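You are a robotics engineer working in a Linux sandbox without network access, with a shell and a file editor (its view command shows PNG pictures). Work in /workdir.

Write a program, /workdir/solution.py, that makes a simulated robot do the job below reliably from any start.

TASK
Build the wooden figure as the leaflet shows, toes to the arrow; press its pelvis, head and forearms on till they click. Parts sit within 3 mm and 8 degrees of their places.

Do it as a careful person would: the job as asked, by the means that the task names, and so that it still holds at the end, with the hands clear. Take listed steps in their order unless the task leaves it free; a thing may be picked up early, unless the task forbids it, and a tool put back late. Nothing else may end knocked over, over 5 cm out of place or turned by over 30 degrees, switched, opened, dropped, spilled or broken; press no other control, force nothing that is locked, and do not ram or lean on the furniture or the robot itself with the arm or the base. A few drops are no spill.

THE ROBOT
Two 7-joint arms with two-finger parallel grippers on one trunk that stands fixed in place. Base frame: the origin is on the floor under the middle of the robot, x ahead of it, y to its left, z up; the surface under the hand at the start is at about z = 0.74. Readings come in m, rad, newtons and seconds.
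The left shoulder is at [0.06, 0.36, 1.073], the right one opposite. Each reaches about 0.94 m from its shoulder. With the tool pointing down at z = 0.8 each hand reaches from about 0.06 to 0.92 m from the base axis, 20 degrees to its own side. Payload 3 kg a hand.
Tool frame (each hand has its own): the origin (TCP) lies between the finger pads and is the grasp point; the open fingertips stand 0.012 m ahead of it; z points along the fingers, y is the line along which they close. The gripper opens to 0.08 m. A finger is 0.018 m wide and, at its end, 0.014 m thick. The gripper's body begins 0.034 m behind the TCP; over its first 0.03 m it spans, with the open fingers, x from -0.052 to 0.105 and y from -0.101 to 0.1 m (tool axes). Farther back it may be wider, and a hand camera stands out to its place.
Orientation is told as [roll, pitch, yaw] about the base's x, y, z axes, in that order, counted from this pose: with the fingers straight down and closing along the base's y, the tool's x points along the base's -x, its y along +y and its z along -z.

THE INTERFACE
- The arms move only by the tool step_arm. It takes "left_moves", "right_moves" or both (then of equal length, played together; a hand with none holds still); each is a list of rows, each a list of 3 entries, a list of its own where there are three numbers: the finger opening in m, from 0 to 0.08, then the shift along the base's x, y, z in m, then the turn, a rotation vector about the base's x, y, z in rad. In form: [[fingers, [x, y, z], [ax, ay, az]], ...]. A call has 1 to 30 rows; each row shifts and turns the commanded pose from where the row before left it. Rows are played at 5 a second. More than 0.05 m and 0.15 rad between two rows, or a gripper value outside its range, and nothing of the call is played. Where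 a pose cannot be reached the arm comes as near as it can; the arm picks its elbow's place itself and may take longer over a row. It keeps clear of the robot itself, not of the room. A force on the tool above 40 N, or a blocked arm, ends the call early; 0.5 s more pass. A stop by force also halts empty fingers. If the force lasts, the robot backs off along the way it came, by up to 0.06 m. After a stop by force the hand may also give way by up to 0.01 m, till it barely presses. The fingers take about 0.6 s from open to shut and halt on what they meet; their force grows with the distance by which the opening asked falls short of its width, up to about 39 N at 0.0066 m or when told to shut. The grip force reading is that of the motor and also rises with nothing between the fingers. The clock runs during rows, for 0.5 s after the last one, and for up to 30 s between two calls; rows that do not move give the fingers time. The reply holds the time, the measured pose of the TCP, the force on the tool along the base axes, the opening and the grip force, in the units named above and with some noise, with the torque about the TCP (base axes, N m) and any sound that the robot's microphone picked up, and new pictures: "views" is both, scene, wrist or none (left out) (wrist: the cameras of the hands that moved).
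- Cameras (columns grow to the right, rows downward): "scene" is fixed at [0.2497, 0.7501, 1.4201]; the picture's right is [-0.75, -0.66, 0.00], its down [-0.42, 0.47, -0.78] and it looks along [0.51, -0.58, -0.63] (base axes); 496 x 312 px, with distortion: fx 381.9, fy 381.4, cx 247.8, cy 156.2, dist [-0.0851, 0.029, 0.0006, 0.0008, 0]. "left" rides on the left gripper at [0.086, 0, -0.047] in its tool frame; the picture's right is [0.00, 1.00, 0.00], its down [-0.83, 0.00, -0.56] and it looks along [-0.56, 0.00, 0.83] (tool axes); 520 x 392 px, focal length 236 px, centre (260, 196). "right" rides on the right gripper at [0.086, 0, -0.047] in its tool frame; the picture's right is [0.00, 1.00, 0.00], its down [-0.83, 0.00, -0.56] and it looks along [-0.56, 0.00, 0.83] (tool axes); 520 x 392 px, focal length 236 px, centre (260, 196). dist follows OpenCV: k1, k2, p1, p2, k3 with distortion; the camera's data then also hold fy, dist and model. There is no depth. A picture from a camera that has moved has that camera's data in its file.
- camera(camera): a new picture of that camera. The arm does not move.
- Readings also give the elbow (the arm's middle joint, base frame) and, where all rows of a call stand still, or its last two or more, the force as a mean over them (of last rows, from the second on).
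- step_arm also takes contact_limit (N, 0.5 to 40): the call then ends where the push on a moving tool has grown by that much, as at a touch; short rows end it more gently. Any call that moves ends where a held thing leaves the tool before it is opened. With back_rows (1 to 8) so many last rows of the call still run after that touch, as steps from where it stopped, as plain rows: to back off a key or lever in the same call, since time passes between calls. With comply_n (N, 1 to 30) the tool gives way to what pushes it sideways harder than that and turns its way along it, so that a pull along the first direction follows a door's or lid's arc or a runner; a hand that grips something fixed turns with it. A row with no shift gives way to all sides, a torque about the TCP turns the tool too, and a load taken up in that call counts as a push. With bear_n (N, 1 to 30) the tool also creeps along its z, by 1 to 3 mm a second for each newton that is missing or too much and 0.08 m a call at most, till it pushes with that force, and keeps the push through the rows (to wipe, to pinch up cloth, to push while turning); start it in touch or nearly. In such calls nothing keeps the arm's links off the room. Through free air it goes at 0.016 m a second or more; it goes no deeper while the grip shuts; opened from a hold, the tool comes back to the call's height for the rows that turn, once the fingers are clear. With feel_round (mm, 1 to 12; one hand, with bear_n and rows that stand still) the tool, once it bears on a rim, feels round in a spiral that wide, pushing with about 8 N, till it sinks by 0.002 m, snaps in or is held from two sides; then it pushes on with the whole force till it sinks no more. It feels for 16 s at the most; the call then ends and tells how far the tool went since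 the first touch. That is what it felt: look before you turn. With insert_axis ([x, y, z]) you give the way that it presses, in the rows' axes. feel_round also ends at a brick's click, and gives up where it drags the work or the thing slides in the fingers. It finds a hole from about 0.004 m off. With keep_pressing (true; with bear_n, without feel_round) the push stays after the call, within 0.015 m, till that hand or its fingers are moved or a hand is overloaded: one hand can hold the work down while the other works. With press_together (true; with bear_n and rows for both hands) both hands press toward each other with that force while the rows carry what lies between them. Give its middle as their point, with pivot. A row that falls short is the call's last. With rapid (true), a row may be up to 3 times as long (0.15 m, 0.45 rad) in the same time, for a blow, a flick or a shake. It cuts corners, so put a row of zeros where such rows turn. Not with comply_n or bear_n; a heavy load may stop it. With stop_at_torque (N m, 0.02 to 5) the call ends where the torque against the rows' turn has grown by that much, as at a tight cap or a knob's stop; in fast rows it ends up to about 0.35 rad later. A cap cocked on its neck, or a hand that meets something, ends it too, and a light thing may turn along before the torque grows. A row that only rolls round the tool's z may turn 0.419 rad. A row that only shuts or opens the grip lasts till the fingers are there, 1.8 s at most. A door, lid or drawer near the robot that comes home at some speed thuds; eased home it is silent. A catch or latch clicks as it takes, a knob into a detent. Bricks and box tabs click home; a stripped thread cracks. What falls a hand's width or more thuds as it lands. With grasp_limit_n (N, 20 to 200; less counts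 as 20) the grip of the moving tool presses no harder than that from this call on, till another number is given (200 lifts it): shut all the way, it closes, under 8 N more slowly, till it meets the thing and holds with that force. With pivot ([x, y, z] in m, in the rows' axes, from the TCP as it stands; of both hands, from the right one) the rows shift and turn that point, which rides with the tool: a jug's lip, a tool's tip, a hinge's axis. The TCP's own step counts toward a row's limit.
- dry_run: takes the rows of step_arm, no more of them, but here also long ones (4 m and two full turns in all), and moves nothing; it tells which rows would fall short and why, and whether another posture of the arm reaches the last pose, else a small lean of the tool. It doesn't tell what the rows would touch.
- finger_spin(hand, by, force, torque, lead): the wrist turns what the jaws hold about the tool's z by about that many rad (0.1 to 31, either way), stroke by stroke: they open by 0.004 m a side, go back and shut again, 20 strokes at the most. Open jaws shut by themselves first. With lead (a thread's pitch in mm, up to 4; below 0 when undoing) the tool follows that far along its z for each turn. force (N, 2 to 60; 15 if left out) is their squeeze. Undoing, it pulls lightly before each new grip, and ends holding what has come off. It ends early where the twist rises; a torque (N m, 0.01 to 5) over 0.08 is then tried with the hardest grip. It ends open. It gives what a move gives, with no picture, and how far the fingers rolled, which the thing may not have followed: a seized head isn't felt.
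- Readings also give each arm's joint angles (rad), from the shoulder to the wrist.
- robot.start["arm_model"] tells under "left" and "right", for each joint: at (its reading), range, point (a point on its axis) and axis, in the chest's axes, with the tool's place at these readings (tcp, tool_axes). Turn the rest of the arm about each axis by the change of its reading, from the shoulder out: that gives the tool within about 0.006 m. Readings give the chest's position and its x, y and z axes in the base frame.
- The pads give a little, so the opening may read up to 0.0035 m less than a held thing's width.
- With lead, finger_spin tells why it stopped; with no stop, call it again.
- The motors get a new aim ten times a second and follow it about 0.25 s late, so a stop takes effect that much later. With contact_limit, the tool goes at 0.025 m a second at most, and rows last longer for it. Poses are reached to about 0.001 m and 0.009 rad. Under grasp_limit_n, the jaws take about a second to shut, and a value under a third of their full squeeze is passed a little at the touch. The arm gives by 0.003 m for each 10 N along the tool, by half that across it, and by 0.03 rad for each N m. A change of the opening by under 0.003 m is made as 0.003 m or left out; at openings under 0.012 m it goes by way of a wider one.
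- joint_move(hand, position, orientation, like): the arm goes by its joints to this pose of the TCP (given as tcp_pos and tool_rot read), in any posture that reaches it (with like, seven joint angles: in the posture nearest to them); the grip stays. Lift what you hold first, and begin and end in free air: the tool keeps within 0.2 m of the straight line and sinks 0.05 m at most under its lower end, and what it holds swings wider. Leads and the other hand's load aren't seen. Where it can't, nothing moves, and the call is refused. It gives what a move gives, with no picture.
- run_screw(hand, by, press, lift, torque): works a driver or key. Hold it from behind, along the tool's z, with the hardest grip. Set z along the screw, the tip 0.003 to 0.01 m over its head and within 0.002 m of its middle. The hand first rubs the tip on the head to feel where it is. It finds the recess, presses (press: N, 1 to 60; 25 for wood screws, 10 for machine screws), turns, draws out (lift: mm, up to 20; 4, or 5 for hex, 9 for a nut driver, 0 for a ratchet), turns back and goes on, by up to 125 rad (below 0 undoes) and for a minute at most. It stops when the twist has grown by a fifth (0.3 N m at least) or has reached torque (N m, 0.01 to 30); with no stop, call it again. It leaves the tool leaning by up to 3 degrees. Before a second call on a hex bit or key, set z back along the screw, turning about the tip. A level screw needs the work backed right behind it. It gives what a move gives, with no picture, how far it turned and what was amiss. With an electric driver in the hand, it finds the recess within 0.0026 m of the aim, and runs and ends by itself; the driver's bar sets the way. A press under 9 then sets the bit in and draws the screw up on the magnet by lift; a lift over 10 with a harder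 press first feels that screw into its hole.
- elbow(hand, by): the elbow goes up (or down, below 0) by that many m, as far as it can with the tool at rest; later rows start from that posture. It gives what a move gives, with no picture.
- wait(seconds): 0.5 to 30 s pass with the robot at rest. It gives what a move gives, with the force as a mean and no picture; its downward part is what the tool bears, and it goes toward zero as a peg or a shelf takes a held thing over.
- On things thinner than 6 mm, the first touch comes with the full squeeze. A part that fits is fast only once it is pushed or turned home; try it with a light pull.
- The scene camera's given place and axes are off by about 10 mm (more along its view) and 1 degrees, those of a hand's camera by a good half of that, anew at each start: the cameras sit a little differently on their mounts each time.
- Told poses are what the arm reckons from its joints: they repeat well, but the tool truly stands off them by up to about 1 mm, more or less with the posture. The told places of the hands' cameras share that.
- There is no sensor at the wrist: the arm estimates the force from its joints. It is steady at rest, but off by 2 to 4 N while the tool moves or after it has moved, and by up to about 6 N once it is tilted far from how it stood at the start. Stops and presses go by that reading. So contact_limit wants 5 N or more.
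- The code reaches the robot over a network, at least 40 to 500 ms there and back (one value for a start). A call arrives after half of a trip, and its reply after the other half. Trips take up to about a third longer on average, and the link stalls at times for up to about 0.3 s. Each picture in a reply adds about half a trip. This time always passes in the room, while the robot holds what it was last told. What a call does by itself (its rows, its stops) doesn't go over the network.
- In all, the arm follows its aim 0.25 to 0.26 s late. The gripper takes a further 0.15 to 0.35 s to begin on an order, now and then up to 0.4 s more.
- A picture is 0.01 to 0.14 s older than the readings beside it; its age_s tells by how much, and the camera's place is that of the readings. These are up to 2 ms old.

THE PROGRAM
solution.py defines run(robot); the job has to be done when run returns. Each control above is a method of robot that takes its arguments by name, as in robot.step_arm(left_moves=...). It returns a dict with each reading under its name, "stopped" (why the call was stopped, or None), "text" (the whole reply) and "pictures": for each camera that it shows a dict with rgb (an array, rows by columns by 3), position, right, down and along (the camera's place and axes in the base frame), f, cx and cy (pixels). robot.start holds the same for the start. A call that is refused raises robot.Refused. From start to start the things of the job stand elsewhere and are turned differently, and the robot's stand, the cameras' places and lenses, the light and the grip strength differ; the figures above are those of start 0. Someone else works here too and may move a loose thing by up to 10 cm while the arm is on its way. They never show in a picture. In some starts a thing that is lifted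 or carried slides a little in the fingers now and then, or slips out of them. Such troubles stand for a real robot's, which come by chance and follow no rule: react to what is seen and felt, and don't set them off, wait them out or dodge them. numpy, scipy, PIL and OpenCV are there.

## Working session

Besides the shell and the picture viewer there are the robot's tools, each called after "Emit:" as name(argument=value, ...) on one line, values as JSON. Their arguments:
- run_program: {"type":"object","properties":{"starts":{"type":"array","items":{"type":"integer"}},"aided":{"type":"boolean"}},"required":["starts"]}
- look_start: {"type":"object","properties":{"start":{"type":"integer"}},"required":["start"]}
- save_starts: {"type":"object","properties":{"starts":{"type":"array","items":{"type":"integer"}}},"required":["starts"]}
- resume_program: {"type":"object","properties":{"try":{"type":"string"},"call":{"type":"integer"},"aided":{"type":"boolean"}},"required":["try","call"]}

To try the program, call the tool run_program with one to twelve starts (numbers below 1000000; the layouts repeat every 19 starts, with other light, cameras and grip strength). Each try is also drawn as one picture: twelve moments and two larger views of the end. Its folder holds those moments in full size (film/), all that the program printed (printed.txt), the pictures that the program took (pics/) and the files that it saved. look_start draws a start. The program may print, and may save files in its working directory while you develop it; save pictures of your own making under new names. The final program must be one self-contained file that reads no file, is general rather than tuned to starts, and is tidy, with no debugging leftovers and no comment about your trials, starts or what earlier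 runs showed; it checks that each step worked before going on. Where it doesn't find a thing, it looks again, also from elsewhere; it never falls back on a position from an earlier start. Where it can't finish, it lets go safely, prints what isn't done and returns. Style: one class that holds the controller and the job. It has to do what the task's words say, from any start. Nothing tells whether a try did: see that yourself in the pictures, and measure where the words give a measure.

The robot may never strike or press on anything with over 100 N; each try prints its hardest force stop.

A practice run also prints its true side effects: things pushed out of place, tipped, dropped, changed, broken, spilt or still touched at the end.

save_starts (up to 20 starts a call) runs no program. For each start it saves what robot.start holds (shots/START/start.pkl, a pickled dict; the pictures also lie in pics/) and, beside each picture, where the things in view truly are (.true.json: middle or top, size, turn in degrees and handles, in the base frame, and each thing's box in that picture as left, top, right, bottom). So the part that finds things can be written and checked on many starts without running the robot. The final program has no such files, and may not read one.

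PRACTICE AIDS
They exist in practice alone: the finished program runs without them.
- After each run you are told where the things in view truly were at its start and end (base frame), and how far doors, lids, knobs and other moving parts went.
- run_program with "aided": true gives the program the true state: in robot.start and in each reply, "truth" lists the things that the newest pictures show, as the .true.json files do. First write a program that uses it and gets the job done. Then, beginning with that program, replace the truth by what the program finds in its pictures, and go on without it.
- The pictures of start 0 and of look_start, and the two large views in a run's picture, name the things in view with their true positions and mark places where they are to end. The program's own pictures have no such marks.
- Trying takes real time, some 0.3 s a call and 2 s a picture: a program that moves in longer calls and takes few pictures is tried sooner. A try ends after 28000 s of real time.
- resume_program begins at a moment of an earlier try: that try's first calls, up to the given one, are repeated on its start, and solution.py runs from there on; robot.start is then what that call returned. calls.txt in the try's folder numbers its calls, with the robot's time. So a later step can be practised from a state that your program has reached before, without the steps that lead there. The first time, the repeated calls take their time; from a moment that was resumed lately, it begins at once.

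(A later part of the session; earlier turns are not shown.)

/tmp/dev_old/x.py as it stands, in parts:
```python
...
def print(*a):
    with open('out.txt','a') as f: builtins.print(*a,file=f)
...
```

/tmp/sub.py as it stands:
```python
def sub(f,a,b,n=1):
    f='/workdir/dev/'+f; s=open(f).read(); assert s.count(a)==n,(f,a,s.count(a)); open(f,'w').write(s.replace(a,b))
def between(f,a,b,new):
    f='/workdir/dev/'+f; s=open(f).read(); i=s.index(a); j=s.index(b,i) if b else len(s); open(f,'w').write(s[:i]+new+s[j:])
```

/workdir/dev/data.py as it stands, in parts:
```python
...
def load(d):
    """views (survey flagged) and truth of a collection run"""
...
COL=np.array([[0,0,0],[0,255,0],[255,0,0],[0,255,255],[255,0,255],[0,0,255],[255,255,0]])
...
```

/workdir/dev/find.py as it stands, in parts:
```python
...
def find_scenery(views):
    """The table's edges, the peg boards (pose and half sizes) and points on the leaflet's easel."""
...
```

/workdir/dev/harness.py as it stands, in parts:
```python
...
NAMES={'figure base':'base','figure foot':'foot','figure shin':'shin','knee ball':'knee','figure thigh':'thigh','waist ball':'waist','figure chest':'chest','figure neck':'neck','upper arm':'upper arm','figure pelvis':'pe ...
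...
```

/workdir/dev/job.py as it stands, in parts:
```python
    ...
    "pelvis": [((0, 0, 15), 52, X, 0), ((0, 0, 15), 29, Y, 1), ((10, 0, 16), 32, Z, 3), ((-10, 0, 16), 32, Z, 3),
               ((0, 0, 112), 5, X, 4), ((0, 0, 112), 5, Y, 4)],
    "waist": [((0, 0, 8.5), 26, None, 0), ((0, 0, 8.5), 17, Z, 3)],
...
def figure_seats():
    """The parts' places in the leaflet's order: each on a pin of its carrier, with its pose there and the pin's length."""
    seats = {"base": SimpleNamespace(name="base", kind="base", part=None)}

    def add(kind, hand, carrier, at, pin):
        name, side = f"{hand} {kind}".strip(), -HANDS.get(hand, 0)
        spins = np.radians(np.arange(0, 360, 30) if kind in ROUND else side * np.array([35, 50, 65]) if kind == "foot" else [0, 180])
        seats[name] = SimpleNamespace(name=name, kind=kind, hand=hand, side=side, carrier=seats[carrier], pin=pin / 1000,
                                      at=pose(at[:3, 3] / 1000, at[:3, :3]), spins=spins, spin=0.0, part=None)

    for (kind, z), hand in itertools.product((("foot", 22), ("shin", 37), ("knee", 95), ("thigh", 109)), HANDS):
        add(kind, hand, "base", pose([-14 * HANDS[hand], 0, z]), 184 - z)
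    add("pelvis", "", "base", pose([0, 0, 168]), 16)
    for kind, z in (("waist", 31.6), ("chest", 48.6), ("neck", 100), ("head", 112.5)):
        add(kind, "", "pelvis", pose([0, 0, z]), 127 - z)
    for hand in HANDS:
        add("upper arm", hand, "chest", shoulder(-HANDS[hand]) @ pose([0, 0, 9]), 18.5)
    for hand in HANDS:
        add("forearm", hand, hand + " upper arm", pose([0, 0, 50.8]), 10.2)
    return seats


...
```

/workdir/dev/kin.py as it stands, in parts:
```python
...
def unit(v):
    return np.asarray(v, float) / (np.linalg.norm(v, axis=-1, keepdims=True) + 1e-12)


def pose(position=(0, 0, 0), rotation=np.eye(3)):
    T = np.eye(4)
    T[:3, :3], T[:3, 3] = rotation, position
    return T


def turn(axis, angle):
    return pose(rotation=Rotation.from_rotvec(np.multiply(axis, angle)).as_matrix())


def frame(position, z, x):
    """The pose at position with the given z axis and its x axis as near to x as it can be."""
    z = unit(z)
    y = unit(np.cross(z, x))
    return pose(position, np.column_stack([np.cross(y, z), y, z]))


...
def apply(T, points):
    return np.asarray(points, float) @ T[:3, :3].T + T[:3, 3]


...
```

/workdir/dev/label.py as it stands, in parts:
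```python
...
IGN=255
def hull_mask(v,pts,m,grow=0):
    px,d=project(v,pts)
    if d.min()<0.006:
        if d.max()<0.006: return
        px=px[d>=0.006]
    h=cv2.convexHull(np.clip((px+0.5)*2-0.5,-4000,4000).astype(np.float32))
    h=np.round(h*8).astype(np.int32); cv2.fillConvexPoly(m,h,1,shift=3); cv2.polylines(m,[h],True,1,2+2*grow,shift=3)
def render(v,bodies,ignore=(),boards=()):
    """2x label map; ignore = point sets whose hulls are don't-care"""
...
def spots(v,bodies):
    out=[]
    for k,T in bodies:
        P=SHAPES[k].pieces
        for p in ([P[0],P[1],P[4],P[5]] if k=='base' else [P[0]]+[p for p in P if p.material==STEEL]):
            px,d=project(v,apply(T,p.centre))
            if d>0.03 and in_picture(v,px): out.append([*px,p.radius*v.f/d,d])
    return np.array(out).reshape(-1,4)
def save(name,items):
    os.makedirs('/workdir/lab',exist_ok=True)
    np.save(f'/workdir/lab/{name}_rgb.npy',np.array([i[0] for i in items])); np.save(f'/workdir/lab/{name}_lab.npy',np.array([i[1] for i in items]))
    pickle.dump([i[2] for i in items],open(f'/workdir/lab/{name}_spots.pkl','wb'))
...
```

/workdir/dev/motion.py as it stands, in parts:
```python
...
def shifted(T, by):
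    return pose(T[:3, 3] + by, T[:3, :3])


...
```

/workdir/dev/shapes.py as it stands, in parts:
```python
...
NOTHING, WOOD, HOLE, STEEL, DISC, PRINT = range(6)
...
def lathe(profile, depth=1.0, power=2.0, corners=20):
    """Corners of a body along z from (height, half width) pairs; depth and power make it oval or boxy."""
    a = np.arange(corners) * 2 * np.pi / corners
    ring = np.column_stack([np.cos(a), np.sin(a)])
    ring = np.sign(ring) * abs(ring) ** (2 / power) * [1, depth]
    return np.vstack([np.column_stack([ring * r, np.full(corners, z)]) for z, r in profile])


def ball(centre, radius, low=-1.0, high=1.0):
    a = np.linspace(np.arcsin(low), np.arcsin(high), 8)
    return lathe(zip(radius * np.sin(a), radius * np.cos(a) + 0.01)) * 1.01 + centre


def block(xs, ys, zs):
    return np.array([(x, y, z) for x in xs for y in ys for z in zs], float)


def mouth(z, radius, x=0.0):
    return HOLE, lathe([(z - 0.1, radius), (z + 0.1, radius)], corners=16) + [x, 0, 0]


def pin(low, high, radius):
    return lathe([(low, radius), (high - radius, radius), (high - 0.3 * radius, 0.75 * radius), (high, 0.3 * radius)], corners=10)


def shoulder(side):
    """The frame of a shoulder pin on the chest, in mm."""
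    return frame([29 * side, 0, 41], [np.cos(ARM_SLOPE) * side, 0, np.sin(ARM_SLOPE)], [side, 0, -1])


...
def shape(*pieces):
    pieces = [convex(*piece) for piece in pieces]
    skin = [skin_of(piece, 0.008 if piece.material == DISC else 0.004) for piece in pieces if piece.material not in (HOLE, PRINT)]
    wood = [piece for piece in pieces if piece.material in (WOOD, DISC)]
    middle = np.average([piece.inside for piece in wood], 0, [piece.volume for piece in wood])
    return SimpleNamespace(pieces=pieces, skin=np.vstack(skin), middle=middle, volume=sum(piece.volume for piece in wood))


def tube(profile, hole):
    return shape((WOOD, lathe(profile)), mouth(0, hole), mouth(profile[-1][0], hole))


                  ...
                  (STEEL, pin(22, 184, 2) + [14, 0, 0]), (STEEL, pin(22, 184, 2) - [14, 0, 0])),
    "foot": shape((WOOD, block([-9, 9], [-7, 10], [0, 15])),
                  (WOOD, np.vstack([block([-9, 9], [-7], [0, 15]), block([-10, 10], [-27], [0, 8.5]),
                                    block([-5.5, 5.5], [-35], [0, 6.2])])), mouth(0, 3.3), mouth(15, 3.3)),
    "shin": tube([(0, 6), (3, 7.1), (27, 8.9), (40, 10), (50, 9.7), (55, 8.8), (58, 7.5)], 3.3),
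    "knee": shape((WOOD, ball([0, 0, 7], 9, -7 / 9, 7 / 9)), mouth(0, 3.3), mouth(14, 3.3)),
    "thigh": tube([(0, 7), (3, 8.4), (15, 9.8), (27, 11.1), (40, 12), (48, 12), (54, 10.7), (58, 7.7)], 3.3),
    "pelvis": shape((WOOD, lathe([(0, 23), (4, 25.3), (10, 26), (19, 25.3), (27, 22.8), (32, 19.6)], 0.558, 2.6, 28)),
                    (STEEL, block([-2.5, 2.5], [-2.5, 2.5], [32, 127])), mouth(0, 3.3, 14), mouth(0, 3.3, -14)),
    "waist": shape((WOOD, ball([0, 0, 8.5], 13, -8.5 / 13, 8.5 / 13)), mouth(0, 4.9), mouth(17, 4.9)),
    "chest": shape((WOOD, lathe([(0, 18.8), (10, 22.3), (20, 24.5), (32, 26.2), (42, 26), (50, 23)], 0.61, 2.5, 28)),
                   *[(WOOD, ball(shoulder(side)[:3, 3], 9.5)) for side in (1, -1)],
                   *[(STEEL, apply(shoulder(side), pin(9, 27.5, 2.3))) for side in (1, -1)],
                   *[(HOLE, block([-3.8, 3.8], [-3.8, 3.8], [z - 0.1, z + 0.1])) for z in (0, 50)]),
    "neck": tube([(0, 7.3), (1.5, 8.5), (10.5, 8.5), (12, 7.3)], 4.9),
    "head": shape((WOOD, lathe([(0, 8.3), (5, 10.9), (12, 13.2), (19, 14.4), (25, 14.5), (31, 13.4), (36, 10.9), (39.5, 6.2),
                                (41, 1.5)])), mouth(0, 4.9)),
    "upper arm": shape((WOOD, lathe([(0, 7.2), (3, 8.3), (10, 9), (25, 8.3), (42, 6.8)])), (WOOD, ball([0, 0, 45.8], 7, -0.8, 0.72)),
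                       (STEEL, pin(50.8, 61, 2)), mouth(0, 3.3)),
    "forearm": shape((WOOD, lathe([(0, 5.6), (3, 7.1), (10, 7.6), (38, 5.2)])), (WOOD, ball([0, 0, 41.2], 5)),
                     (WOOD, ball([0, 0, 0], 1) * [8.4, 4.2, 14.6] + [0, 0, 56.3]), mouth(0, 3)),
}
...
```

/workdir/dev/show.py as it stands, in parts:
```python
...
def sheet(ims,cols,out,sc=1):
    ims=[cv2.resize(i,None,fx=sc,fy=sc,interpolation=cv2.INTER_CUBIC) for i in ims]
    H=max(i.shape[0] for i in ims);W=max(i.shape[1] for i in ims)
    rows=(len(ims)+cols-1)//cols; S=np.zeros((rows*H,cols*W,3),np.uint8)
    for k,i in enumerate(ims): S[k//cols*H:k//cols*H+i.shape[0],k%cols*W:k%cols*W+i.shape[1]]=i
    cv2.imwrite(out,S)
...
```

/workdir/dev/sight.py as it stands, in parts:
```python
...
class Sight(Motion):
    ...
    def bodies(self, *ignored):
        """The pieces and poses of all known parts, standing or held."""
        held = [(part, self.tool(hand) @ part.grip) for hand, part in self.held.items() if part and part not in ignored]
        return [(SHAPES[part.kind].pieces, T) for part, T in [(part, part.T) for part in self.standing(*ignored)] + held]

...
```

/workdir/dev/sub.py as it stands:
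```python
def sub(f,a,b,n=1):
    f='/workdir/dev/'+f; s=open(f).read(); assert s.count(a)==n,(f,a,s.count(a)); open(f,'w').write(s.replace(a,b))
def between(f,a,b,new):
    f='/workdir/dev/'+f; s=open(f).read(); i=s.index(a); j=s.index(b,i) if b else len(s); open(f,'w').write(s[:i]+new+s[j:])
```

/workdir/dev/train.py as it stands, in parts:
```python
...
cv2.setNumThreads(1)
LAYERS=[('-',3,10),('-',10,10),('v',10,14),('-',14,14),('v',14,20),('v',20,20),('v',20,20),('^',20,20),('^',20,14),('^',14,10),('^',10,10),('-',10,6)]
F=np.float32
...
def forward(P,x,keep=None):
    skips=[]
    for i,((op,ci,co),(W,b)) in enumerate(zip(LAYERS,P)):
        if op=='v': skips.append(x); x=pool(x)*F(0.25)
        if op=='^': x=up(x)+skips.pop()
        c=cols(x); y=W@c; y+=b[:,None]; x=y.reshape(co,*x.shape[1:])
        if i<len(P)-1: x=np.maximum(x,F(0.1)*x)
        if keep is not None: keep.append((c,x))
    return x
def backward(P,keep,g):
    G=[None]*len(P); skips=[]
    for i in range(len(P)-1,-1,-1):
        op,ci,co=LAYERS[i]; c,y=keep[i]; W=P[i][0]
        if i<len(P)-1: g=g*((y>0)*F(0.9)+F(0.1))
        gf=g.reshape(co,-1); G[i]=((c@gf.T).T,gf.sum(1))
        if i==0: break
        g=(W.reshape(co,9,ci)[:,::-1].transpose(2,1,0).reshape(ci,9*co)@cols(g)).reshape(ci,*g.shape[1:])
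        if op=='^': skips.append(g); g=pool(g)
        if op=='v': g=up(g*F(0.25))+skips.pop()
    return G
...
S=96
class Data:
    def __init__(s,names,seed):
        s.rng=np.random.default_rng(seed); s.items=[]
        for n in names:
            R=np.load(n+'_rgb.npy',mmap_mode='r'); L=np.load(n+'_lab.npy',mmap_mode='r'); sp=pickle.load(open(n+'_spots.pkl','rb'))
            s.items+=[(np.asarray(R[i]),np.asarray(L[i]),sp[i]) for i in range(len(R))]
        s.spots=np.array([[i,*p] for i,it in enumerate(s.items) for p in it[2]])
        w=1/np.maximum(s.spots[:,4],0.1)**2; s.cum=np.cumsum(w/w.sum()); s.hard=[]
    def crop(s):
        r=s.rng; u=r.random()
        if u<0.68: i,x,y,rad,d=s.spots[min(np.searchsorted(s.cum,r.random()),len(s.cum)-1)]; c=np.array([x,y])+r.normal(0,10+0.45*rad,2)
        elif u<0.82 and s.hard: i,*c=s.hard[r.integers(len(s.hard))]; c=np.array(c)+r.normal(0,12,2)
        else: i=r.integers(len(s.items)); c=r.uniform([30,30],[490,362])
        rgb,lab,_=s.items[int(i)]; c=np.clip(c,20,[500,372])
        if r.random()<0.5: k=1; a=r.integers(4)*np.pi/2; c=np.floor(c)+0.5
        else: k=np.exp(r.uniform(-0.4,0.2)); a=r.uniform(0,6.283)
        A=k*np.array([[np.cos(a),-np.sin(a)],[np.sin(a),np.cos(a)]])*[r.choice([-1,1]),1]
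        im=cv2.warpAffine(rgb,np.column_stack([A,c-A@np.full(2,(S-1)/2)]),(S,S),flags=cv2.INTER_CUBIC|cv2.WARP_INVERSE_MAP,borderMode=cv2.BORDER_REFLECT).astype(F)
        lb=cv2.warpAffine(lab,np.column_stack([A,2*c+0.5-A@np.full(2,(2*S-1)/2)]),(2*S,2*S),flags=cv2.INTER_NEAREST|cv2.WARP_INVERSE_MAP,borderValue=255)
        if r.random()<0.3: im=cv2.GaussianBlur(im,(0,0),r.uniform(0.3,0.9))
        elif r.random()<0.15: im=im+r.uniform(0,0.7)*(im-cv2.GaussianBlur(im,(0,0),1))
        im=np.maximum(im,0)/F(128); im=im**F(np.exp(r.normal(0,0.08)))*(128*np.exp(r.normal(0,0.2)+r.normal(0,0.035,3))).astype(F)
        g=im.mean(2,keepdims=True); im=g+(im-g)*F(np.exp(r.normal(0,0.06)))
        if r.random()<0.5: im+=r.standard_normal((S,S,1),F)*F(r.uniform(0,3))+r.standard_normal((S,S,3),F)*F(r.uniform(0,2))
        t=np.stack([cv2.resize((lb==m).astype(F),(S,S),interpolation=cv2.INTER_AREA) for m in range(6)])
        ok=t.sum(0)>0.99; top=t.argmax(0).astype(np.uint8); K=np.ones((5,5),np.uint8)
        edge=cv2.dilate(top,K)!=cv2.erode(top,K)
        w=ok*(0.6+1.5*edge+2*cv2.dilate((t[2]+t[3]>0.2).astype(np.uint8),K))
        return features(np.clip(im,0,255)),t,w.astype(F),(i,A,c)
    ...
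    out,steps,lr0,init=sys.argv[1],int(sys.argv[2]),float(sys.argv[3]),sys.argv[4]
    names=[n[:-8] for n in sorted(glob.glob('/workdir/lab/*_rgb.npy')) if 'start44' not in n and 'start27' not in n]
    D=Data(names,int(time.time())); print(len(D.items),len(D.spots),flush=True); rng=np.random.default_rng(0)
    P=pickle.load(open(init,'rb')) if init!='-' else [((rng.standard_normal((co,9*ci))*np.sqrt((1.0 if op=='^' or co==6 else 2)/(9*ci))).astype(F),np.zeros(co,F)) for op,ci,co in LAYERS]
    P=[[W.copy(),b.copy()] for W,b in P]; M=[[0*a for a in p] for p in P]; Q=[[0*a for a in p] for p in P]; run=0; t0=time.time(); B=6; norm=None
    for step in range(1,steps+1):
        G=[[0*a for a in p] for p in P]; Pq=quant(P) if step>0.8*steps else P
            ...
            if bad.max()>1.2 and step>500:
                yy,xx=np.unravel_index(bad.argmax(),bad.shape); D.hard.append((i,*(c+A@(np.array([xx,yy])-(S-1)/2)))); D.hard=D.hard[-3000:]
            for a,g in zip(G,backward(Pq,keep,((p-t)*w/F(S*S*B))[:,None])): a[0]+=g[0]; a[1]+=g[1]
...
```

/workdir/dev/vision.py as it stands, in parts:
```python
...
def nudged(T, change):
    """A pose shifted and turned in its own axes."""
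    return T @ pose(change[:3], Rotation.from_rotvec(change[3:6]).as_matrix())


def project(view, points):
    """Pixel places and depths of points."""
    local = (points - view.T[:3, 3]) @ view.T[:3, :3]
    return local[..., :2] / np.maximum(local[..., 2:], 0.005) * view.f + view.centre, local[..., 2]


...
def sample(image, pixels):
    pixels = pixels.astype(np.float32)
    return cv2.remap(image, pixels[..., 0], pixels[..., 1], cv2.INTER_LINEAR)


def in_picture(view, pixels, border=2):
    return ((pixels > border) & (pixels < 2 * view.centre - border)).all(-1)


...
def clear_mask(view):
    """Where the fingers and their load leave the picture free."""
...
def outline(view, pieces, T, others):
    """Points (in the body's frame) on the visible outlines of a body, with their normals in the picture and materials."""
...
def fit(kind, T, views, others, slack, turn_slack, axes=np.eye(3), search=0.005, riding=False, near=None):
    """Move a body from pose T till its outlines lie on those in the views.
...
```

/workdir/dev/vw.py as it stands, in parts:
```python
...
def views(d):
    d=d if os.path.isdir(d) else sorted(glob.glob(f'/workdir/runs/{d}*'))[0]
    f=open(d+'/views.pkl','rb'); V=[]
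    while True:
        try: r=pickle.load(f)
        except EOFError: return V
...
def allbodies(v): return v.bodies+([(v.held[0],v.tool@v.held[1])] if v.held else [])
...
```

```bash
cd /workdir/dev; export OPENBLAS_NUM_THREADS=1; python3 - <<'E'
from sub import *
sub('shapes.py','''lathe([(0, 23), (4, 25.3), (10, 26), (19, 25.3), (27, 22.8), (32, 19.6)], 0.558, 2.6, 28)),
                    (STEEL, block([-2.5, 2.5], [-2.5, 2.5], [32, 127]))''','''lathe([(0, 23.5), (4, 26.5), (10, 27.1), (17, 26.5), (26, 24.1), (32, 20.1)], 0.564, 3.0, 32)),
                    (STEEL, block([-3, 3], [-3, 3], [32, 127]))''')
sub('shapes.py','''shape((WOOD, ball([0, 0, 8.5], 13, -8.5 / 13, 8.5 / 13)), mouth(0, 4.9), mouth(17, 4.9)),''','''tube([(0, 9.1), (2.6, 11.3), (5.5, 12.55), (8.3, 13.05), (11.1, 12.55), (14, 11.3), (16.6, 9.1)], 4.9),''')
sub('shapes.py','''lathe([(0, 18.8), (10, 22.3), (20, 24.5), (32, 26.2), (42, 26), (50, 23)], 0.61, 2.5, 28))''','''lathe([(0, 17.9), (10, 21.7), (20, 23.8), (32, 25.8), (42, 25.8), (47, 24.9), (50.6, 23)], 0.62, 2.6, 28))''')
sub('shapes.py','''for z in (0, 50)]''','''for z in (0, 50.6)]''')
sub('shapes.py','''frame([29 * side, 0, 41]''','''frame([29 * side, 0, 41.3]''')
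sub('shapes.py','''lathe([(0, 8.3), (5, 10.9), (12, 13.2), (19, 14.4), (25, 14.5), (31, 13.4), (36, 10.9), (39.5, 6.2),
                                (41, 1.5)])''','''lathe([(0, 8), (5, 11), (12, 13.1), (19.5, 14.45), (26, 14.55), (32, 13.4), (37.5, 10.1), (40.5, 5.3),
                                (41.7, 1.5)])''')
sub('shapes.py','''tube([(0, 6), (3, 7.1), (27, 8.9), (40, 10), (50, 9.7), (55, 8.8), (58, 7.5)], 3.3)''','''tube([(0, 6.3), (3, 7.3), (40, 10.3), (50, 9.8), (55, 9.1), (58, 7.5)], 3.3)''')
sub('shapes.py','''tube([(0, 7), (3, 8.4), (15, 9.8), (27, 11.1), (40, 12), (48, 12), (54, 10.7), (58, 7.7)], 3.3)''','''tube([(0, 7.4), (3, 8.6), (27, 11.25), (40, 12.2), (48, 12.1), (54, 10.8), (58, 7.2)], 3.3)''')
sub('shapes.py','''ball([0, 0, 7], 9, -7 / 9, 7 / 9)''','''ball([0, 0, 7], 8.8, -0.79, 0.79)''')
sub('shapes.py','''lathe([(0, 7.2), (3, 8.3), (10, 9), (25, 8.3), (42, 6.8)])), (WOOD, ball([0, 0, 45.8], 7, -0.8, 0.72)),
                       (STEEL, pin(50.8, 61, 2))''','''lathe([(0, 7), (3, 8.4), (10, 9.1), (25, 8.6), (42, 7.1)])), (WOOD, ball([0, 0, 45.8], 7.2, -0.8, 0.7)),
                       (STEEL, pin(50.8, 61.5, 2.4))''')
sub('shapes.py','''lathe([(0, 5.6), (3, 7.1), (10, 7.6), (38, 5.2)])), (WOOD, ball([0, 0, 41.2], 5)),
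                     (WOOD, ball([0, 0, 0], 1) * [8.4, 4.2, 14.6] + [0, 0, 56.3])''','''lathe([(0, 6.4), (3, 7.4), (10, 7.8), (38, 5.4)])), (WOOD, ball([0, 0, 40.3], 5.1)),
                     (WOOD, ball([0, 0, 0], 1) * [8.6, 4.3, 15.2] + [0, 0, 55.6])''')
sub('shapes.py','''(WOOD, block([-9, 9], [-7, 10], [0, 15])),
                  (WOOD, np.vstack([block([-9, 9], [-7], [0, 15]), block([-10, 10], [-27], [0, 8.5]),
                                    block([-5.5, 5.5], [-35], [0, 6.2])]))''','''(WOOD, block([-9, 9], [-7.3, 10], [0, 14.8])),
                  (WOOD, np.vstack([block([-9, 9], [-7.3], [0, 14.8]), block([-9.8, 9.8], [-26.3], [0, 8.7]),
                                    block([-6, 6], [-34.8], [0, 6])]))''')
sub('job.py','''((0, 0, 112), 5, X, 4), ((0, 0, 112), 5, Y, 4)''','''((0, 0, 112), 6, X, 4), ((0, 0, 112), 6, Y, 4)''')
sub('job.py','''("waist", 31.6), ("chest", 48.6)''','''("waist", 32), ("chest", 48.8)''')
E
grep -n '"waist"' job.py | head; cat > /tmp/a3.py <<'E'
import sys; sys.path.insert(0,'/workdir/dev')
from vw import *
from harness import NAMES as NM
import collections
for r in ['019_start60','023_start62','023_start65','023_start69']:
    V=views(r); Z_=collections.defaultdict(list)
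    for v in V:
        b=[t for t in v.truth if t['name']=='figure base']
        for t in v.truth:
            if t['foot_top_z'][0]>0.755 and t['name'] in NM and not(v.held and v.held[0]==NM[t['name']]) and t['name']!='figure base': Z_[t['name']].append(t['centre'][2])
    print(r,{NM[k]:collections.Counter(z).most_common(2) for k,z in Z_.items()})
E
python3 /tmp/a3.py
```

```text
5:ROUND = ("shin", "knee", "thigh", "waist", "neck", "head", "upper arm")
16:    "waist": [((0, 0, 8.5), 26, None, 0), ((0, 0, 8.5), 17, Z, 3)],
42:    for kind, z in (("waist", 32), ("chest", 48.8), ("neck", 100), ("head", 112.5)):
019_start60 {'foot': [(0.769, 331), (0.77, 2)], 'shin': [(0.806, 289)], 'knee': [(0.842, 253)], 'thigh': [(0.878, 221)], 'pelvis': [(0.97, 46), (0.971, 19)], 'waist': [(0.947, 46), (0.948, 11)], 'chest': [(0.985, 41), (0.986, 8)], 'neck': [(1.014, 41)], 'head': [(1.04, 33)], 'upper arm': [(1.021, 19), (1.022, 18)]}
023_start62 {'foot': [(0.769, 382), (0.77, 5)], 'shin': [(0.806, 333)], 'knee': [(0.842, 301)], 'thigh': [(0.878, 269)], 'pelvis': [(0.971, 69)], 'waist': [(0.948, 61)], 'chest': [(0.986, 53)], 'neck': [(1.014, 41)], 'head': [(1.041, 33)], 'upper arm': [(1.022, 37)]}
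023_start65 {'foot': [(0.769, 459), (0.77, 4)], 'shin': [(0.806, 418), (0.807, 1)], 'knee': [(0.842, 322), (0.843, 1)], 'thigh': [(0.878, 290), (0.879, 1)], 'pelvis': [(0.971, 91), (0.972, 1)], 'waist': [(0.948, 83), (0.949, 1)], 'chest': [(0.986, 75), (0.987, 1)], 'neck': [(1.014, 48), (1.015, 1)], 'head': [(1.041, 40), (1.042, 1)], 'upper arm': [(1.022, 19), (1.023, 15)]}
023_start69 {'foot': [(0.769, 426), (0.77, 2)], 'shin': [(0.806, 381)], 'knee': [(0.842, 294)], 'thigh': [(0.878, 317)], 'pelvis': [(0.971, 65)], 'waist': [(0.948, 57)], 'chest': [(0.986, 49)], 'neck': [(1.014, 23), (1.015, 18)], 'head': [(1.041, 33)], 'upper arm': [(1.022, 30), (1.023, 7)]}
```

```bash
cd /workdir/dev; export OPENBLAS_NUM_THREADS=1; cat > label3.py <<'E'
"""usage: label3.py RUN... : labels logged views from truth + raw image edges (independent of the net)"""
from vw import *
from label import render,hull_mask,spots,save,IGN
from harness import NAMES as NM
import vision, collections
MID={k:(lambda c:(c.min(0)+c.max(0))/2)(np.vstack([p.corners for p in s.pieces])) for k,s in SHAPES.items()}
MID['chest']=np.array([0,0,0.030]); MID['head']=np.array([0,0,0.0205])
def raw_edges(v,px,n,materials,reach):
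    off=np.arange(-np.ceil(reach)-1.5,np.ceil(reach)+1.6,0.25); tang=n[:,::-1]*[1,-1]
    prof=sum(sample(v.lab,px[:,None]+off[:,None]*n[:,None]+s*tang[:,None]) for s in(-1,0,1))/3
    g=np.linalg.norm(prof[:,4:]-prof[:,:-4],axis=2); pl=off[2:-2]; pk=(g*np.exp(-(pl/reach)**2)).argmax(1); top=g[np.arange(len(g)),pk]
    w=np.maximum(g-0.6*top[:,None],0)*(abs(pl-pl[pk][:,None])<1.3)
    return (w*pl).sum(1)/w.sum(1).clip(1e-6),np.clip((top-2)/6,0,1)*(abs(pl[pk])<reach)
vision.find_edges=raw_edges
def quality(v,k,T,O):
    p,n,m=outline(v,SHAPES[k].pieces,T,O)
    if len(p)<10: return 1.0,len(p)
    px,d=project(v,apply(T,p)); off,cl=raw_edges(v,px,n,m,max(3.0,0.002*v.f/d.mean())); ok=cl>0.3
    return ((abs(off)<0.8+0.0003*v.f/d)[ok].sum()+3)/(ok.sum()+4),len(p)
def start_pose(k,T,t,mounted):
    if k in('foot','chest','pelvis','base'):
        per=2*np.pi if k in('foot','base') else np.pi
        if abs(T[2,0])<0.7:
            a=(np.radians(t['yaw'])-np.arctan2(T[1,0],T[0,0])+per/2)%per-per/2; c=apply(T,MID[k])
            if abs(a)>0.015: T=pose(c)@turn(Z,a)@pose(-c)@T
    tilt=np.arccos(T[2,2].clip(-1,1)); a=np.radians(t['tilt'])-tilt; c=apply(T,MID[k])
    if tilt>0.3 and 0.015<abs(a)<0.25: T=pose(c)@turn(unit(np.cross(Z,T[:3,2])),a)@pose(-c)@T; a=0
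    e=t['centre']-c; L=np.linalg.norm(e)
    return shifted(T,e*max(0,1-0.0007/L)),abs(a)
STAT=collections.Counter()
def label(v):
    v.lab=cv2.cvtColor(v.rgb.astype(np.float32)/255,cv2.COLOR_RGB2Lab)*np.float32([0.7,1.5,1.5])
    B=allbodies(v); mounted=list(v.mounted)+[False]; truth=[t for t in v.truth if t['name'] in NM]; full=len(v.truth)>=16
    D=np.array([[np.linalg.norm(apply(T,MID[k])-t['centre']) if NM[t['name']]==k else 1 for t in truth] for k,T in B]).reshape(len(B),-1)
    for j,(k,T) in enumerate(B):
        if k=='foot' and mounted[j]:
            for n,t in enumerate(truth):
                if t['name']=='figure foot': D[j,n]=min(D[j,n],np.linalg.norm(apply(pose(T[:3,3])@turn(Z,np.radians(t['yaw'])),MID[k])-t['centre']))
    pairs={j:n for j,n in zip(*linear_sum_assignment(np.minimum(D,0.02))) if D[j,n]<0.008}
    keep,doubt,balls=[],[],[]
    for j,(k,T) in enumerate(B):
        held=bool(v.held) and j==len(B)-1
        if j in pairs:
            T,a=start_pose(k,T,truth[pairs[j]],mounted[j]); B[j]=(k,T)
            if a>0.12 and k not in('knee','waist'): doubt.append((k,T,0.006))
    for j,(k,T) in enumerate(B):
        held=bool(v.held) and j==len(B)-1; px,dp=project(v,apply(T,SHAPES[k].skin[::5]))
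        if not (in_picture(v,px,-5)&(dp>0)).any(): continue
        O=[(SHAPES[a].pieces,b) for i,(a,b) in enumerate(B) if i!=j]
        turning=[0.02,0.02,0.02] if held or k=='forearm' else [0.01,0.01,0.015] if mounted[j] and k!='base' else [0.002,0.002,0.004]
        if k in('knee','waist','head') and held: turning=0.08
        if j not in pairs and mounted[j] and k in('chest','forearm'): turning=[0.02,0.02,0.06]
        Tv=fit(k,T,[v],O,0.0005 if j in pairs else 0.0009,turning,axes=T[:3,:3],search=0.0015 if j in pairs else 0.0025)[0]; q,n=quality(v,k,Tv,O); B[j]=(k,Tv)
        bad=q<(0.55 if j in pairs else 0.66); key=k+('/held' if held else '/mounted' if mounted[j] else ''); STAT[key]+=1; STAT[key+' bad']+=bad
        if bad: doubt.append((k,Tv,0.002 if j in pairs else 0.005))
        keep.append((k,Tv))
    for n,t in enumerate(truth):
        if n not in pairs.values(): balls.append(ball(np.array(t['centre'])*1000,np.linalg.norm(t['size'])*500+2)/1000); STAT['unmatched '+NM[t['name']]]+=1
    boards=[apply(T,block([0.008-h[0],h[0]-0.008],[0.008-h[1],h[1]-0.008],[0,0.009])) for T,h in v.boards]
    lab=render(v,keep,[],boards); g=np.zeros_like(lab)
    for k,T,grow in doubt:
        for p in SHAPES[k].pieces:
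            if k!='base' or p.material!=DISC: hull_mask(v,apply(T,p.corners+grow*unit(p.corners-p.centre)),g,2)
            else:
                r=np.zeros_like(lab); hull_mask(v,apply(T,p.corners),r); g|=cv2.dilate(r,np.ones((13,13)))-cv2.erode(r,np.ones((13,13)))
    for p in balls: hull_mask(v,p,g)
    lab[g>0]=IGN
    return lab,spots(v,keep)
def picture(v,lab):
    im=cv2.resize(v.rgb,None,fx=2,fy=2,interpolation=cv2.INTER_CUBIC); K=np.ones((2,2),np.uint8); e=(cv2.dilate(lab,K)!=cv2.erode(lab,K))
    top=cv2.dilate(np.where(lab==IGN,0,lab).astype(np.uint8),K); im[e&(top>0)]=COL[top[e&(top>0)]]; im[lab==IGN]=im[lab==IGN]//2+np.uint8([90,0,90]); return im[...,::-1]
def chosen(r):
    V=views(r); out=[]; first=next(v for v in V if v.bodies)
    errs={v.side:v.err for v in V[::-1] if v.bodies}
    for i,v in enumerate(V):
        v.index=i
        if not v.bodies: v.bodies,v.mounted,v.boards=first.bodies,first.mounted,first.boards; v.T=nudged(v.told,errs[v.side])
        elif len(v.bodies)+bool(v.held)<18: continue
        if not any(abs(o.T-v.T)[:3,3].max()<0.008 and abs(o.T-v.T).max()<0.1 and bool(o.held)==bool(v.held) and sum(o.mounted)==sum(v.mounted) for o in out): out.append(v)
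    return out
if __name__=='__main__':
    for r in sys.argv[1:]:
        V=chosen(r); R=[label(v) for v in V]; save(r,[(v.rgb,*x) for v,x in zip(V,R)]); print(r,len(V),flush=True)
    print({k:f'{STAT[k+" bad"]}/{n}' for k,n in sorted(STAT.items()) if not k.endswith('bad')})
E
cat > /tmp/a4.py <<'E'
import sys; sys.path.insert(0,'/workdir/dev')
from label3 import *
V=chosen(sys.argv[1]); print(len(V)); t=time.time(); idx=eval(sys.argv[2])
sheet([cv2.resize(picture(V[i],label(V[i])[0])[60:740,140:900],None,fx=.7,fy=.7,interpolation=cv2.INTER_AREA) for i in idx],3,'/workdir/v/a.png'); print(time.time()-t,STAT)
E
python3 /tmp/a4.py 023_start69 '[22,28,70,98,112,140,160,175,-3]'
```

```text
204
4.2292866706848145 Counter({'upper arm': 12, 'forearm': 10, 'foot/mounted': 10, 'shin/mounted': 10, 'knee/mounted': 10, 'base/mounted': 9, 'thigh/mounted': 8, 'chest': 5, 'head': 5, 'shin': 4, 'waist': 4, 'neck': 4, 'foot/mounted bad': np.int64(4), 'knee': 3, 'thigh': 3, 'pelvis': 3, 'pelvis/mounted': 3, 'waist/mounted': 3, 'chest/mounted': 3, 'foot': 2, 'base/mounted bad': np.int64(1), 'neck bad': np.int64(1), 'thigh/held': 1, 'neck/held': 1, 'neck/mounted': 1, 'head/mounted': 1, 'upper arm/held': 1, 'upper arm/mounted': 1, 'forearm/held': 1, 'chest bad': np.int64(0), 'foot bad': np.int64(0), 'shin bad': np.int64(0), 'knee bad': np.int64(0), 'thigh bad': np.int64(0), 'pelvis bad': np.int64(0), 'waist bad': np.int64(0), 'head bad': np.int64(0), 'upper arm bad': np.int64(0), 'forearm bad': np.int64(0), 'shin/mounted bad': np.int64(0), 'knee/mounted bad': np.int64(0), 'thigh/held bad': np.int64(0), 'thigh/mounted bad': np.int64(0), 'pelvis/mounted bad': np.int64(0), 'waist/mounted bad': 0, 'chest/mounted bad': np.int64(0), 'neck/held bad': np.int64(0), 'neck/mounted bad': 0, 'head/mounted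 bad': np.int64(0), 'upper arm/held bad': np.int64(0), 'upper arm/mounted bad': np.int64(0), 'forearm/held bad': np.int64(0)})
```

View /workdir/v/a.png

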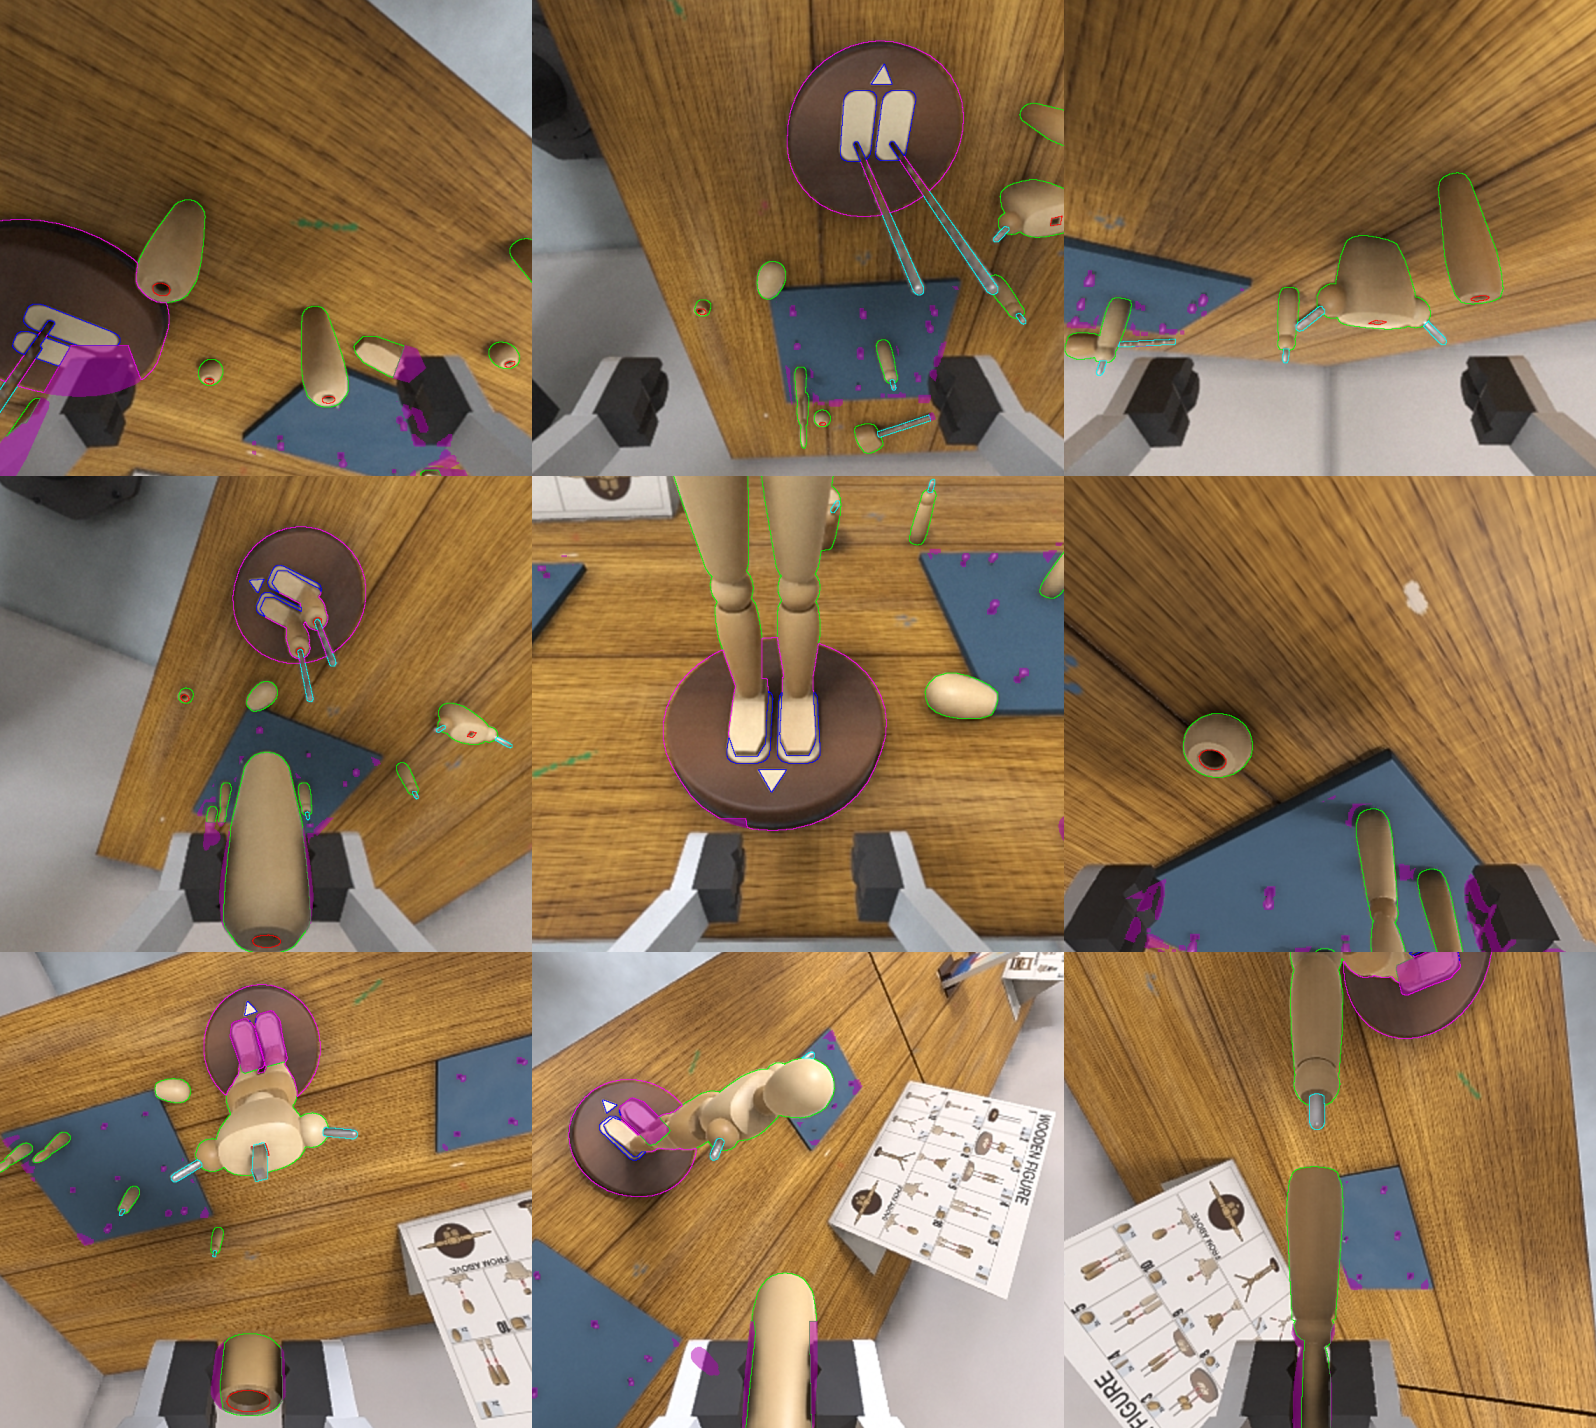

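```bash
cd /workdir/dev; export OPENBLAS_NUM_THREADS=1; python3 - <<'E'
from sub import *
sub('label3.py',"        Tv=fit(k,T,[v],O,0.0005","        if j in pairs and mounted[j] and k=='foot': keep.append((k,T)); STAT['foot/true']+=1; continue\n        Tv=fit(k,T,[v],O,0.0005")
sub('label3.py',"            T,a=start_pose(k,T,truth[pairs[j]],mounted[j]); B[j]=(k,T)","""            if k=='foot' and mounted[j]:
                t=truth[pairs[j]]; T=pose(T[:3,3])@turn(Z,np.radians(t['yaw'])); b=[(T0,truth[pairs[i]]) for i,(a,T0) in enumerate(B) if a=='base' and i in pairs]
                e=t['centre']-apply(T,MID[k]); B[j]=(k,shifted(T,e*[.5,.5,.3])); continue
            T,a=start_pose(k,T,truth[pairs[j]],mounted[j]); B[j]=(k,T)""")
sub('label3.py',"    errs={","""    for v in V:
        if not hasattr(v,'mounted'):
            b=[T for k,T in v.bodies if k=='base']; v.mounted=[k=='base' or bool(b) and np.linalg.norm((T-b[0])[:2,3])<0.1 and T[2,3]>0.758 and (T[2,3]>0.9 or np.linalg.norm((T-b[0])[:2,3])<0.02) for k,T in v.bodies]
    errs={""")
E
cat > /tmp/a5.py <<'E'
import sys; sys.path.insert(0,'/workdir/dev')
from vw import *
for d in sorted(glob.glob('/workdir/runs/01[1-9]*')+glob.glob('/workdir/runs/02*')):
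    if os.path.exists(d+'/views.pkl'):
        V=views(d); print(d[-11:],len(V),V and [k for k in('mounted','boards','truth','side') if not hasattr(V[0],k)],V and V[0].truth is None,V and len(V[0].bodies))
E
python3 /tmp/a5.py
```

```text
011_start38 31 ['mounted'] False 0
012_start49 66 ['mounted'] False 0
013_start50 157 ['mounted'] False 0
014_start57 172 [] False 0
015_start57 17 [] False 18
016_start57 107 [] False 18
017_start57 10 [] False 18
018_start52 16 [] False 0
018_start55 16 [] False 0
018_start56 16 [] False 0
019_start58 177 [] False 0
019_start60 210 [] False 0
020_start60 0 [] [] []
021_start60 8 [] False 18
023_start62 254 [] False 0
023_start65 281 [] False 0
023_start67 224 [] False 0
023_start69 268 [] False 0
```

```bash
cd /workdir/dev; export OPENBLAS_NUM_THREADS=1; time (python3 label3.py 011_start38 012_start49 013_start50 014_start57 016_start57 019_start58 019_start60 > /tmp/s1.txt 2>&1 &  python3 label3.py 023_start62 023_start65 023_start67 023_start69 >/tmp/s2.txt 2>&1; wait); cat /tmp/s1.txt /tmp/s2.txt; du -sh ../lab
```

```text
011_start38 31
012_start49 38
013_start50 96
014_start57 125
016_start57 88
019_start58 139
019_start60 179
{'base/held': '0/15', 'base/mounted': '16/619', 'chest': '3/391', 'chest/held': '1/10', 'chest/mounted': '1/68', 'foot': '4/235', 'foot/held': '2/58', 'foot/true': '0/711', 'forearm': '1/668', 'forearm/held': '3/24', 'forearm/mounted': '2/15', 'head': '0/337', 'head/held': '0/10', 'head/mounted': '2/45', 'knee': '8/376', 'knee/held': '0/47', 'knee/mounted': '1/360', 'neck': '4/342', 'neck/held': '0/10', 'neck/mounted': '1/55', 'pelvis': '12/300', 'pelvis/held': '0/27', 'pelvis/mounted': '1/95', 'shin': '1/340', 'shin/held': '0/40', 'shin/mounted': '1/559', 'thigh': '6/490', 'thigh/held': '0/46', 'thigh/mounted':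 '0/297', 'unmatched base': '0/1', 'unmatched chest': '0/1', 'unmatched foot': '0/14', 'unmatched forearm': '0/17', 'unmatched head': '0/2', 'unmatched knee': '0/1', 'unmatched neck': '0/2', 'unmatched pelvis': '0/8', 'unmatched shin': '0/2', 'unmatched thigh': '0/2', 'unmatched upper arm': '0/3', 'unmatched waist': '0/1', 'upper arm': '0/702', 'upper arm/held': '0/23', 'upper arm/mounted': '0/60', 'waist': '2/258', 'waist/held': '0/10', 'waist/mounted': '1/76'}
023_start62 203
023_start65 198
023_start67 119
023_start69 204
{'base/held': '0/14', 'base/mounted': '18/594', 'chest': '6/293', 'chest/held': '0/18', 'chest/mounted': '0/97', 'foot': '0/230', 'foot/held': '0/49', 'foot/true': '0/733', 'forearm': '1/593', 'forearm/held': '0/30', 'forearm/mounted': '2/16', 'head': '2/399', 'head/held': '0/15', 'head/mounted': '0/61', 'knee': '3/362', 'knee/held': '1/44', 'knee/mounted': '0/402', 'neck': '31/338', 'neck/held': '0/19', 'neck/mounted': '0/76', 'pelvis': '18/320', 'pelvis/held': '0/52', 'pelvis/mounted': '0/127', 'shin': '1/336', 'shin/held': '0/43', 'shin/mounted': '0/583', 'thigh': '2/400', 'thigh/held': '0/49', 'thigh/mounted': '0/361', 'unmatched pelvis': '0/7', 'upper arm': '0/754', 'upper arm/held': '0/31', 'upper arm/mounted': '0/75', 'waist': '1/268', 'waist/held': '0/15', 'waist/mounted': '0/105'}
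2.8G	../lab
real	4m0.419s
user	7m31.880s
sys	0m7.286s
```

```bash
cd /workdir/dev; export OPENBLAS_NUM_THREADS=1; cat > label4.py <<'E'
"""relabels the old collection runs with label3's method"""
from label3 import *
for d in RUNS[int(sys.argv[1])::2]:
    V,tr=load(d); B=pickle.load(open(d+'/bodies.pkl','rb'))
    for v in V: v.maps=np.zeros((6,392,520),np.uint8); v.clear=clear_mask(v)
    seg([v for v in V if v.survey],'net1.pkl'); boards=find_scenery([v for v in V if v.survey])[1]
    for v in V: v.bodies,v.truth,v.boards,v.held,v.mounted=list(B),tr,boards,None,[k=='base' for k,_ in B]
    R=[label(v) for v in V]; save(os.path.basename(d),[(v.rgb,*x) for v,x in zip(V,R)]); print(d[-11:],len(V),len(B),len(tr),flush=True)
print({k:f'{STAT[k+" bad"]}/{n}' for k,n in sorted(STAT.items()) if not k.endswith('bad')})
E
time (python3 label4.py 0 > /tmp/s1.txt 2>&1 &  python3 label4.py 1 >/tmp/s2.txt 2>&1; wait); cat /tmp/s1.txt /tmp/s2.txt | tr '\n' ';'
python3 - <<'E'
from sub import *
sub('train.py',"LAYERS=[('-',3,10),('-',10,10),('v',10,14),('-',14,14),('v',14,20),('v',20,20),('v',20,20),('^',20,20),('^',20,14),('^',14,10),('^',10,10),('-',10,6)]",
"""def layers(a,b,c): return [('-',3,a),('-',a,a),('v',a,b),('-',b,b),('v',b,c),('v',c,c),('v',c,c),('^',c,c),('^',c,b),('^',b,a),('^',a,a),('-',a,6)]
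OPS='--v-vvv^^^^-'
def widen(P,a,b,c,rng):
    out=[]
    for (op,ci,co),(W,bias) in zip(layers(a,b,c),P):
        o,i=W.shape[0],W.shape[1]//9; N=(rng.standard_normal((co,9,ci))*W.std()*0.7).astype(np.float32); N[:o]=0; N[:o,:,:i]=W.reshape(o,9,i)
        out.append((N.reshape(co,-1),np.append(bias,np.zeros(co-o,np.float32))))
    return out""")
s=open('train.py').read()
s=s.replace("for i,((op,ci,co),(W,b)) in enumerate(zip(LAYERS,P)):","for i,(op,(W,b)) in enumerate(zip(OPS,P)):\n        co=len(b)")
s=s.replace("op,ci,co=LAYERS[i]; c,y=keep[i]; W=P[i][0]","op=OPS[i]; c,y=keep[i]; W=P[i][0]; co,ci=W.shape[0],W.shape[1]//9")
a=s.index("class Data:"); b=s.index("        if r.random()<0.5: k=1;")
s=s[:a]+'''class Data:
    def __init__(s,names,seed):
        s.rng=np.random.default_rng(seed); s.index=[]; w=[]
        for n in names:
            for i,sp in enumerate(pickle.load(open(n+'_spots.pkl','rb'))):
                s.index.append((n,i,sp)); w.append(1+min((0.01/np.maximum(sp[:,3],0.1)**2).sum(),3))
        s.w=np.array(w)/sum(w); s.items=[s.read() for _ in range(160)]; s.hard=[]; s.spots=[]; s.k=0
    def read(s):
        n,i,sp=s.index[s.rng.choice(len(s.index),p=s.w)]
        return np.array(np.load(n+'_rgb.npy',mmap_mode='r')[i]),np.array(np.load(n+'_lab.npy',mmap_mode='r')[i]),sp
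    def crop(s):
        r=s.rng; u=r.random(); s.k+=1
        if s.k%8==0: s.items[s.k//8%len(s.items)]=s.read()
        i=s.items[r.integers(len(s.items))]; c=r.uniform([30,30],[490,362])
        if u<0.7 and len(i[2]):
            w=1/np.maximum(i[2][:,3],0.07)**2; x,y,rad,d=i[2][r.choice(len(w),p=w/w.sum())]; c=np.array([x,y])+r.normal(0,10+0.45*min(rad,110),2)
        elif u<0.82 and s.hard: i,*c=s.hard[r.integers(len(s.hard))]; c=np.array(c)+r.normal(0,12,2)
        rgb,lab,_=i; c=np.clip(c,20,[500,372])
'''+s[b:]
s=s.replace("D.hard=D.hard[-3000:]","D.hard=D.hard[-120:]").replace("if 'start44' not in n and 'start27' not in n]","if not any(h in n for h in os.environ.get('HOLD','xx').split())]")
a=s.index("    P=pickle.load(open(init"); b=s.index("    P=[[W.copy()")
s=s[:a]+"    P=pickle.load(open(init,'rb'))\n    if len(sys.argv)>5: P=widen(P,*eval(sys.argv[5]),rng)\n"+s[b:]
open('train.py','w').write(s)
E
HOLD='start65 start44' nohup python3 train.py net2.pkl 16000 0.003 net1.pkl > /tmp/tr2.txt 2>&1 &
cd /workdir/dev; HOLD='start65 start44' nohup python3 train.py net3.pkl 30000 0.003 net1.pkl 12,18,26 > /tmp/tr3.txt 2>&1 &
sleep 120; cat /tmp/tr2.txt /tmp/tr3.txt; free -m
```

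```text
006_start19 16 18 16;006_start21 16 18 16;006_start24 16 18 17;006_start29 16 18 17;006_start34 16 18 18;009_start38 43 18 17;010_start40 45 18 16;010_start42 45 18 16;010_start44 45 18 20;010_start46 45 18 17;010_start48 45 18 18;{'base/mounted': '1/273', 'chest': '0/198', 'foot': '15/388', 'forearm': '2/352', 'head': '2/196', 'knee': '10/405', 'neck': '8/176', 'pelvis': '11/224', 'shin': '0/400', 'thigh': '5/399', 'upper arm': '2/409', 'waist': '2/218'};006_start20 16 18 16;006_start23 16 18 17;006_start27 16 18 20;006_start32 16 18 16;006_start35 16 18 16;010_start39 45 18 20;010_start41 45 18 18;010_start43 45 18 20;010_start45 45 18 17;010_start47 45 18 17;{'base/mounted': '4/263', 'chest': '6/171', 'foot': '22/367', 'forearm': '2/308', 'head': '2/184', 'knee': '11/357', 'neck': '13/185', 'pelvis': '12/226', 'shin': '11/371', 'thigh': '6/336', 'upper arm': '5/390', 'waist': '2/178'};160 0
500 0.209 32
1000 0.2502 63
1500 0.2358 94
160 0
500 0.2097 34
1000 0.2574 67
1500 0.2422 102
               total        used        free      shared  buff/cache   available
Mem:            3984         903         245          13        3076        3080
Swap:              0           0           0
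real	1m53.343s
user	3m28.509s
sys	0m8.651s
```

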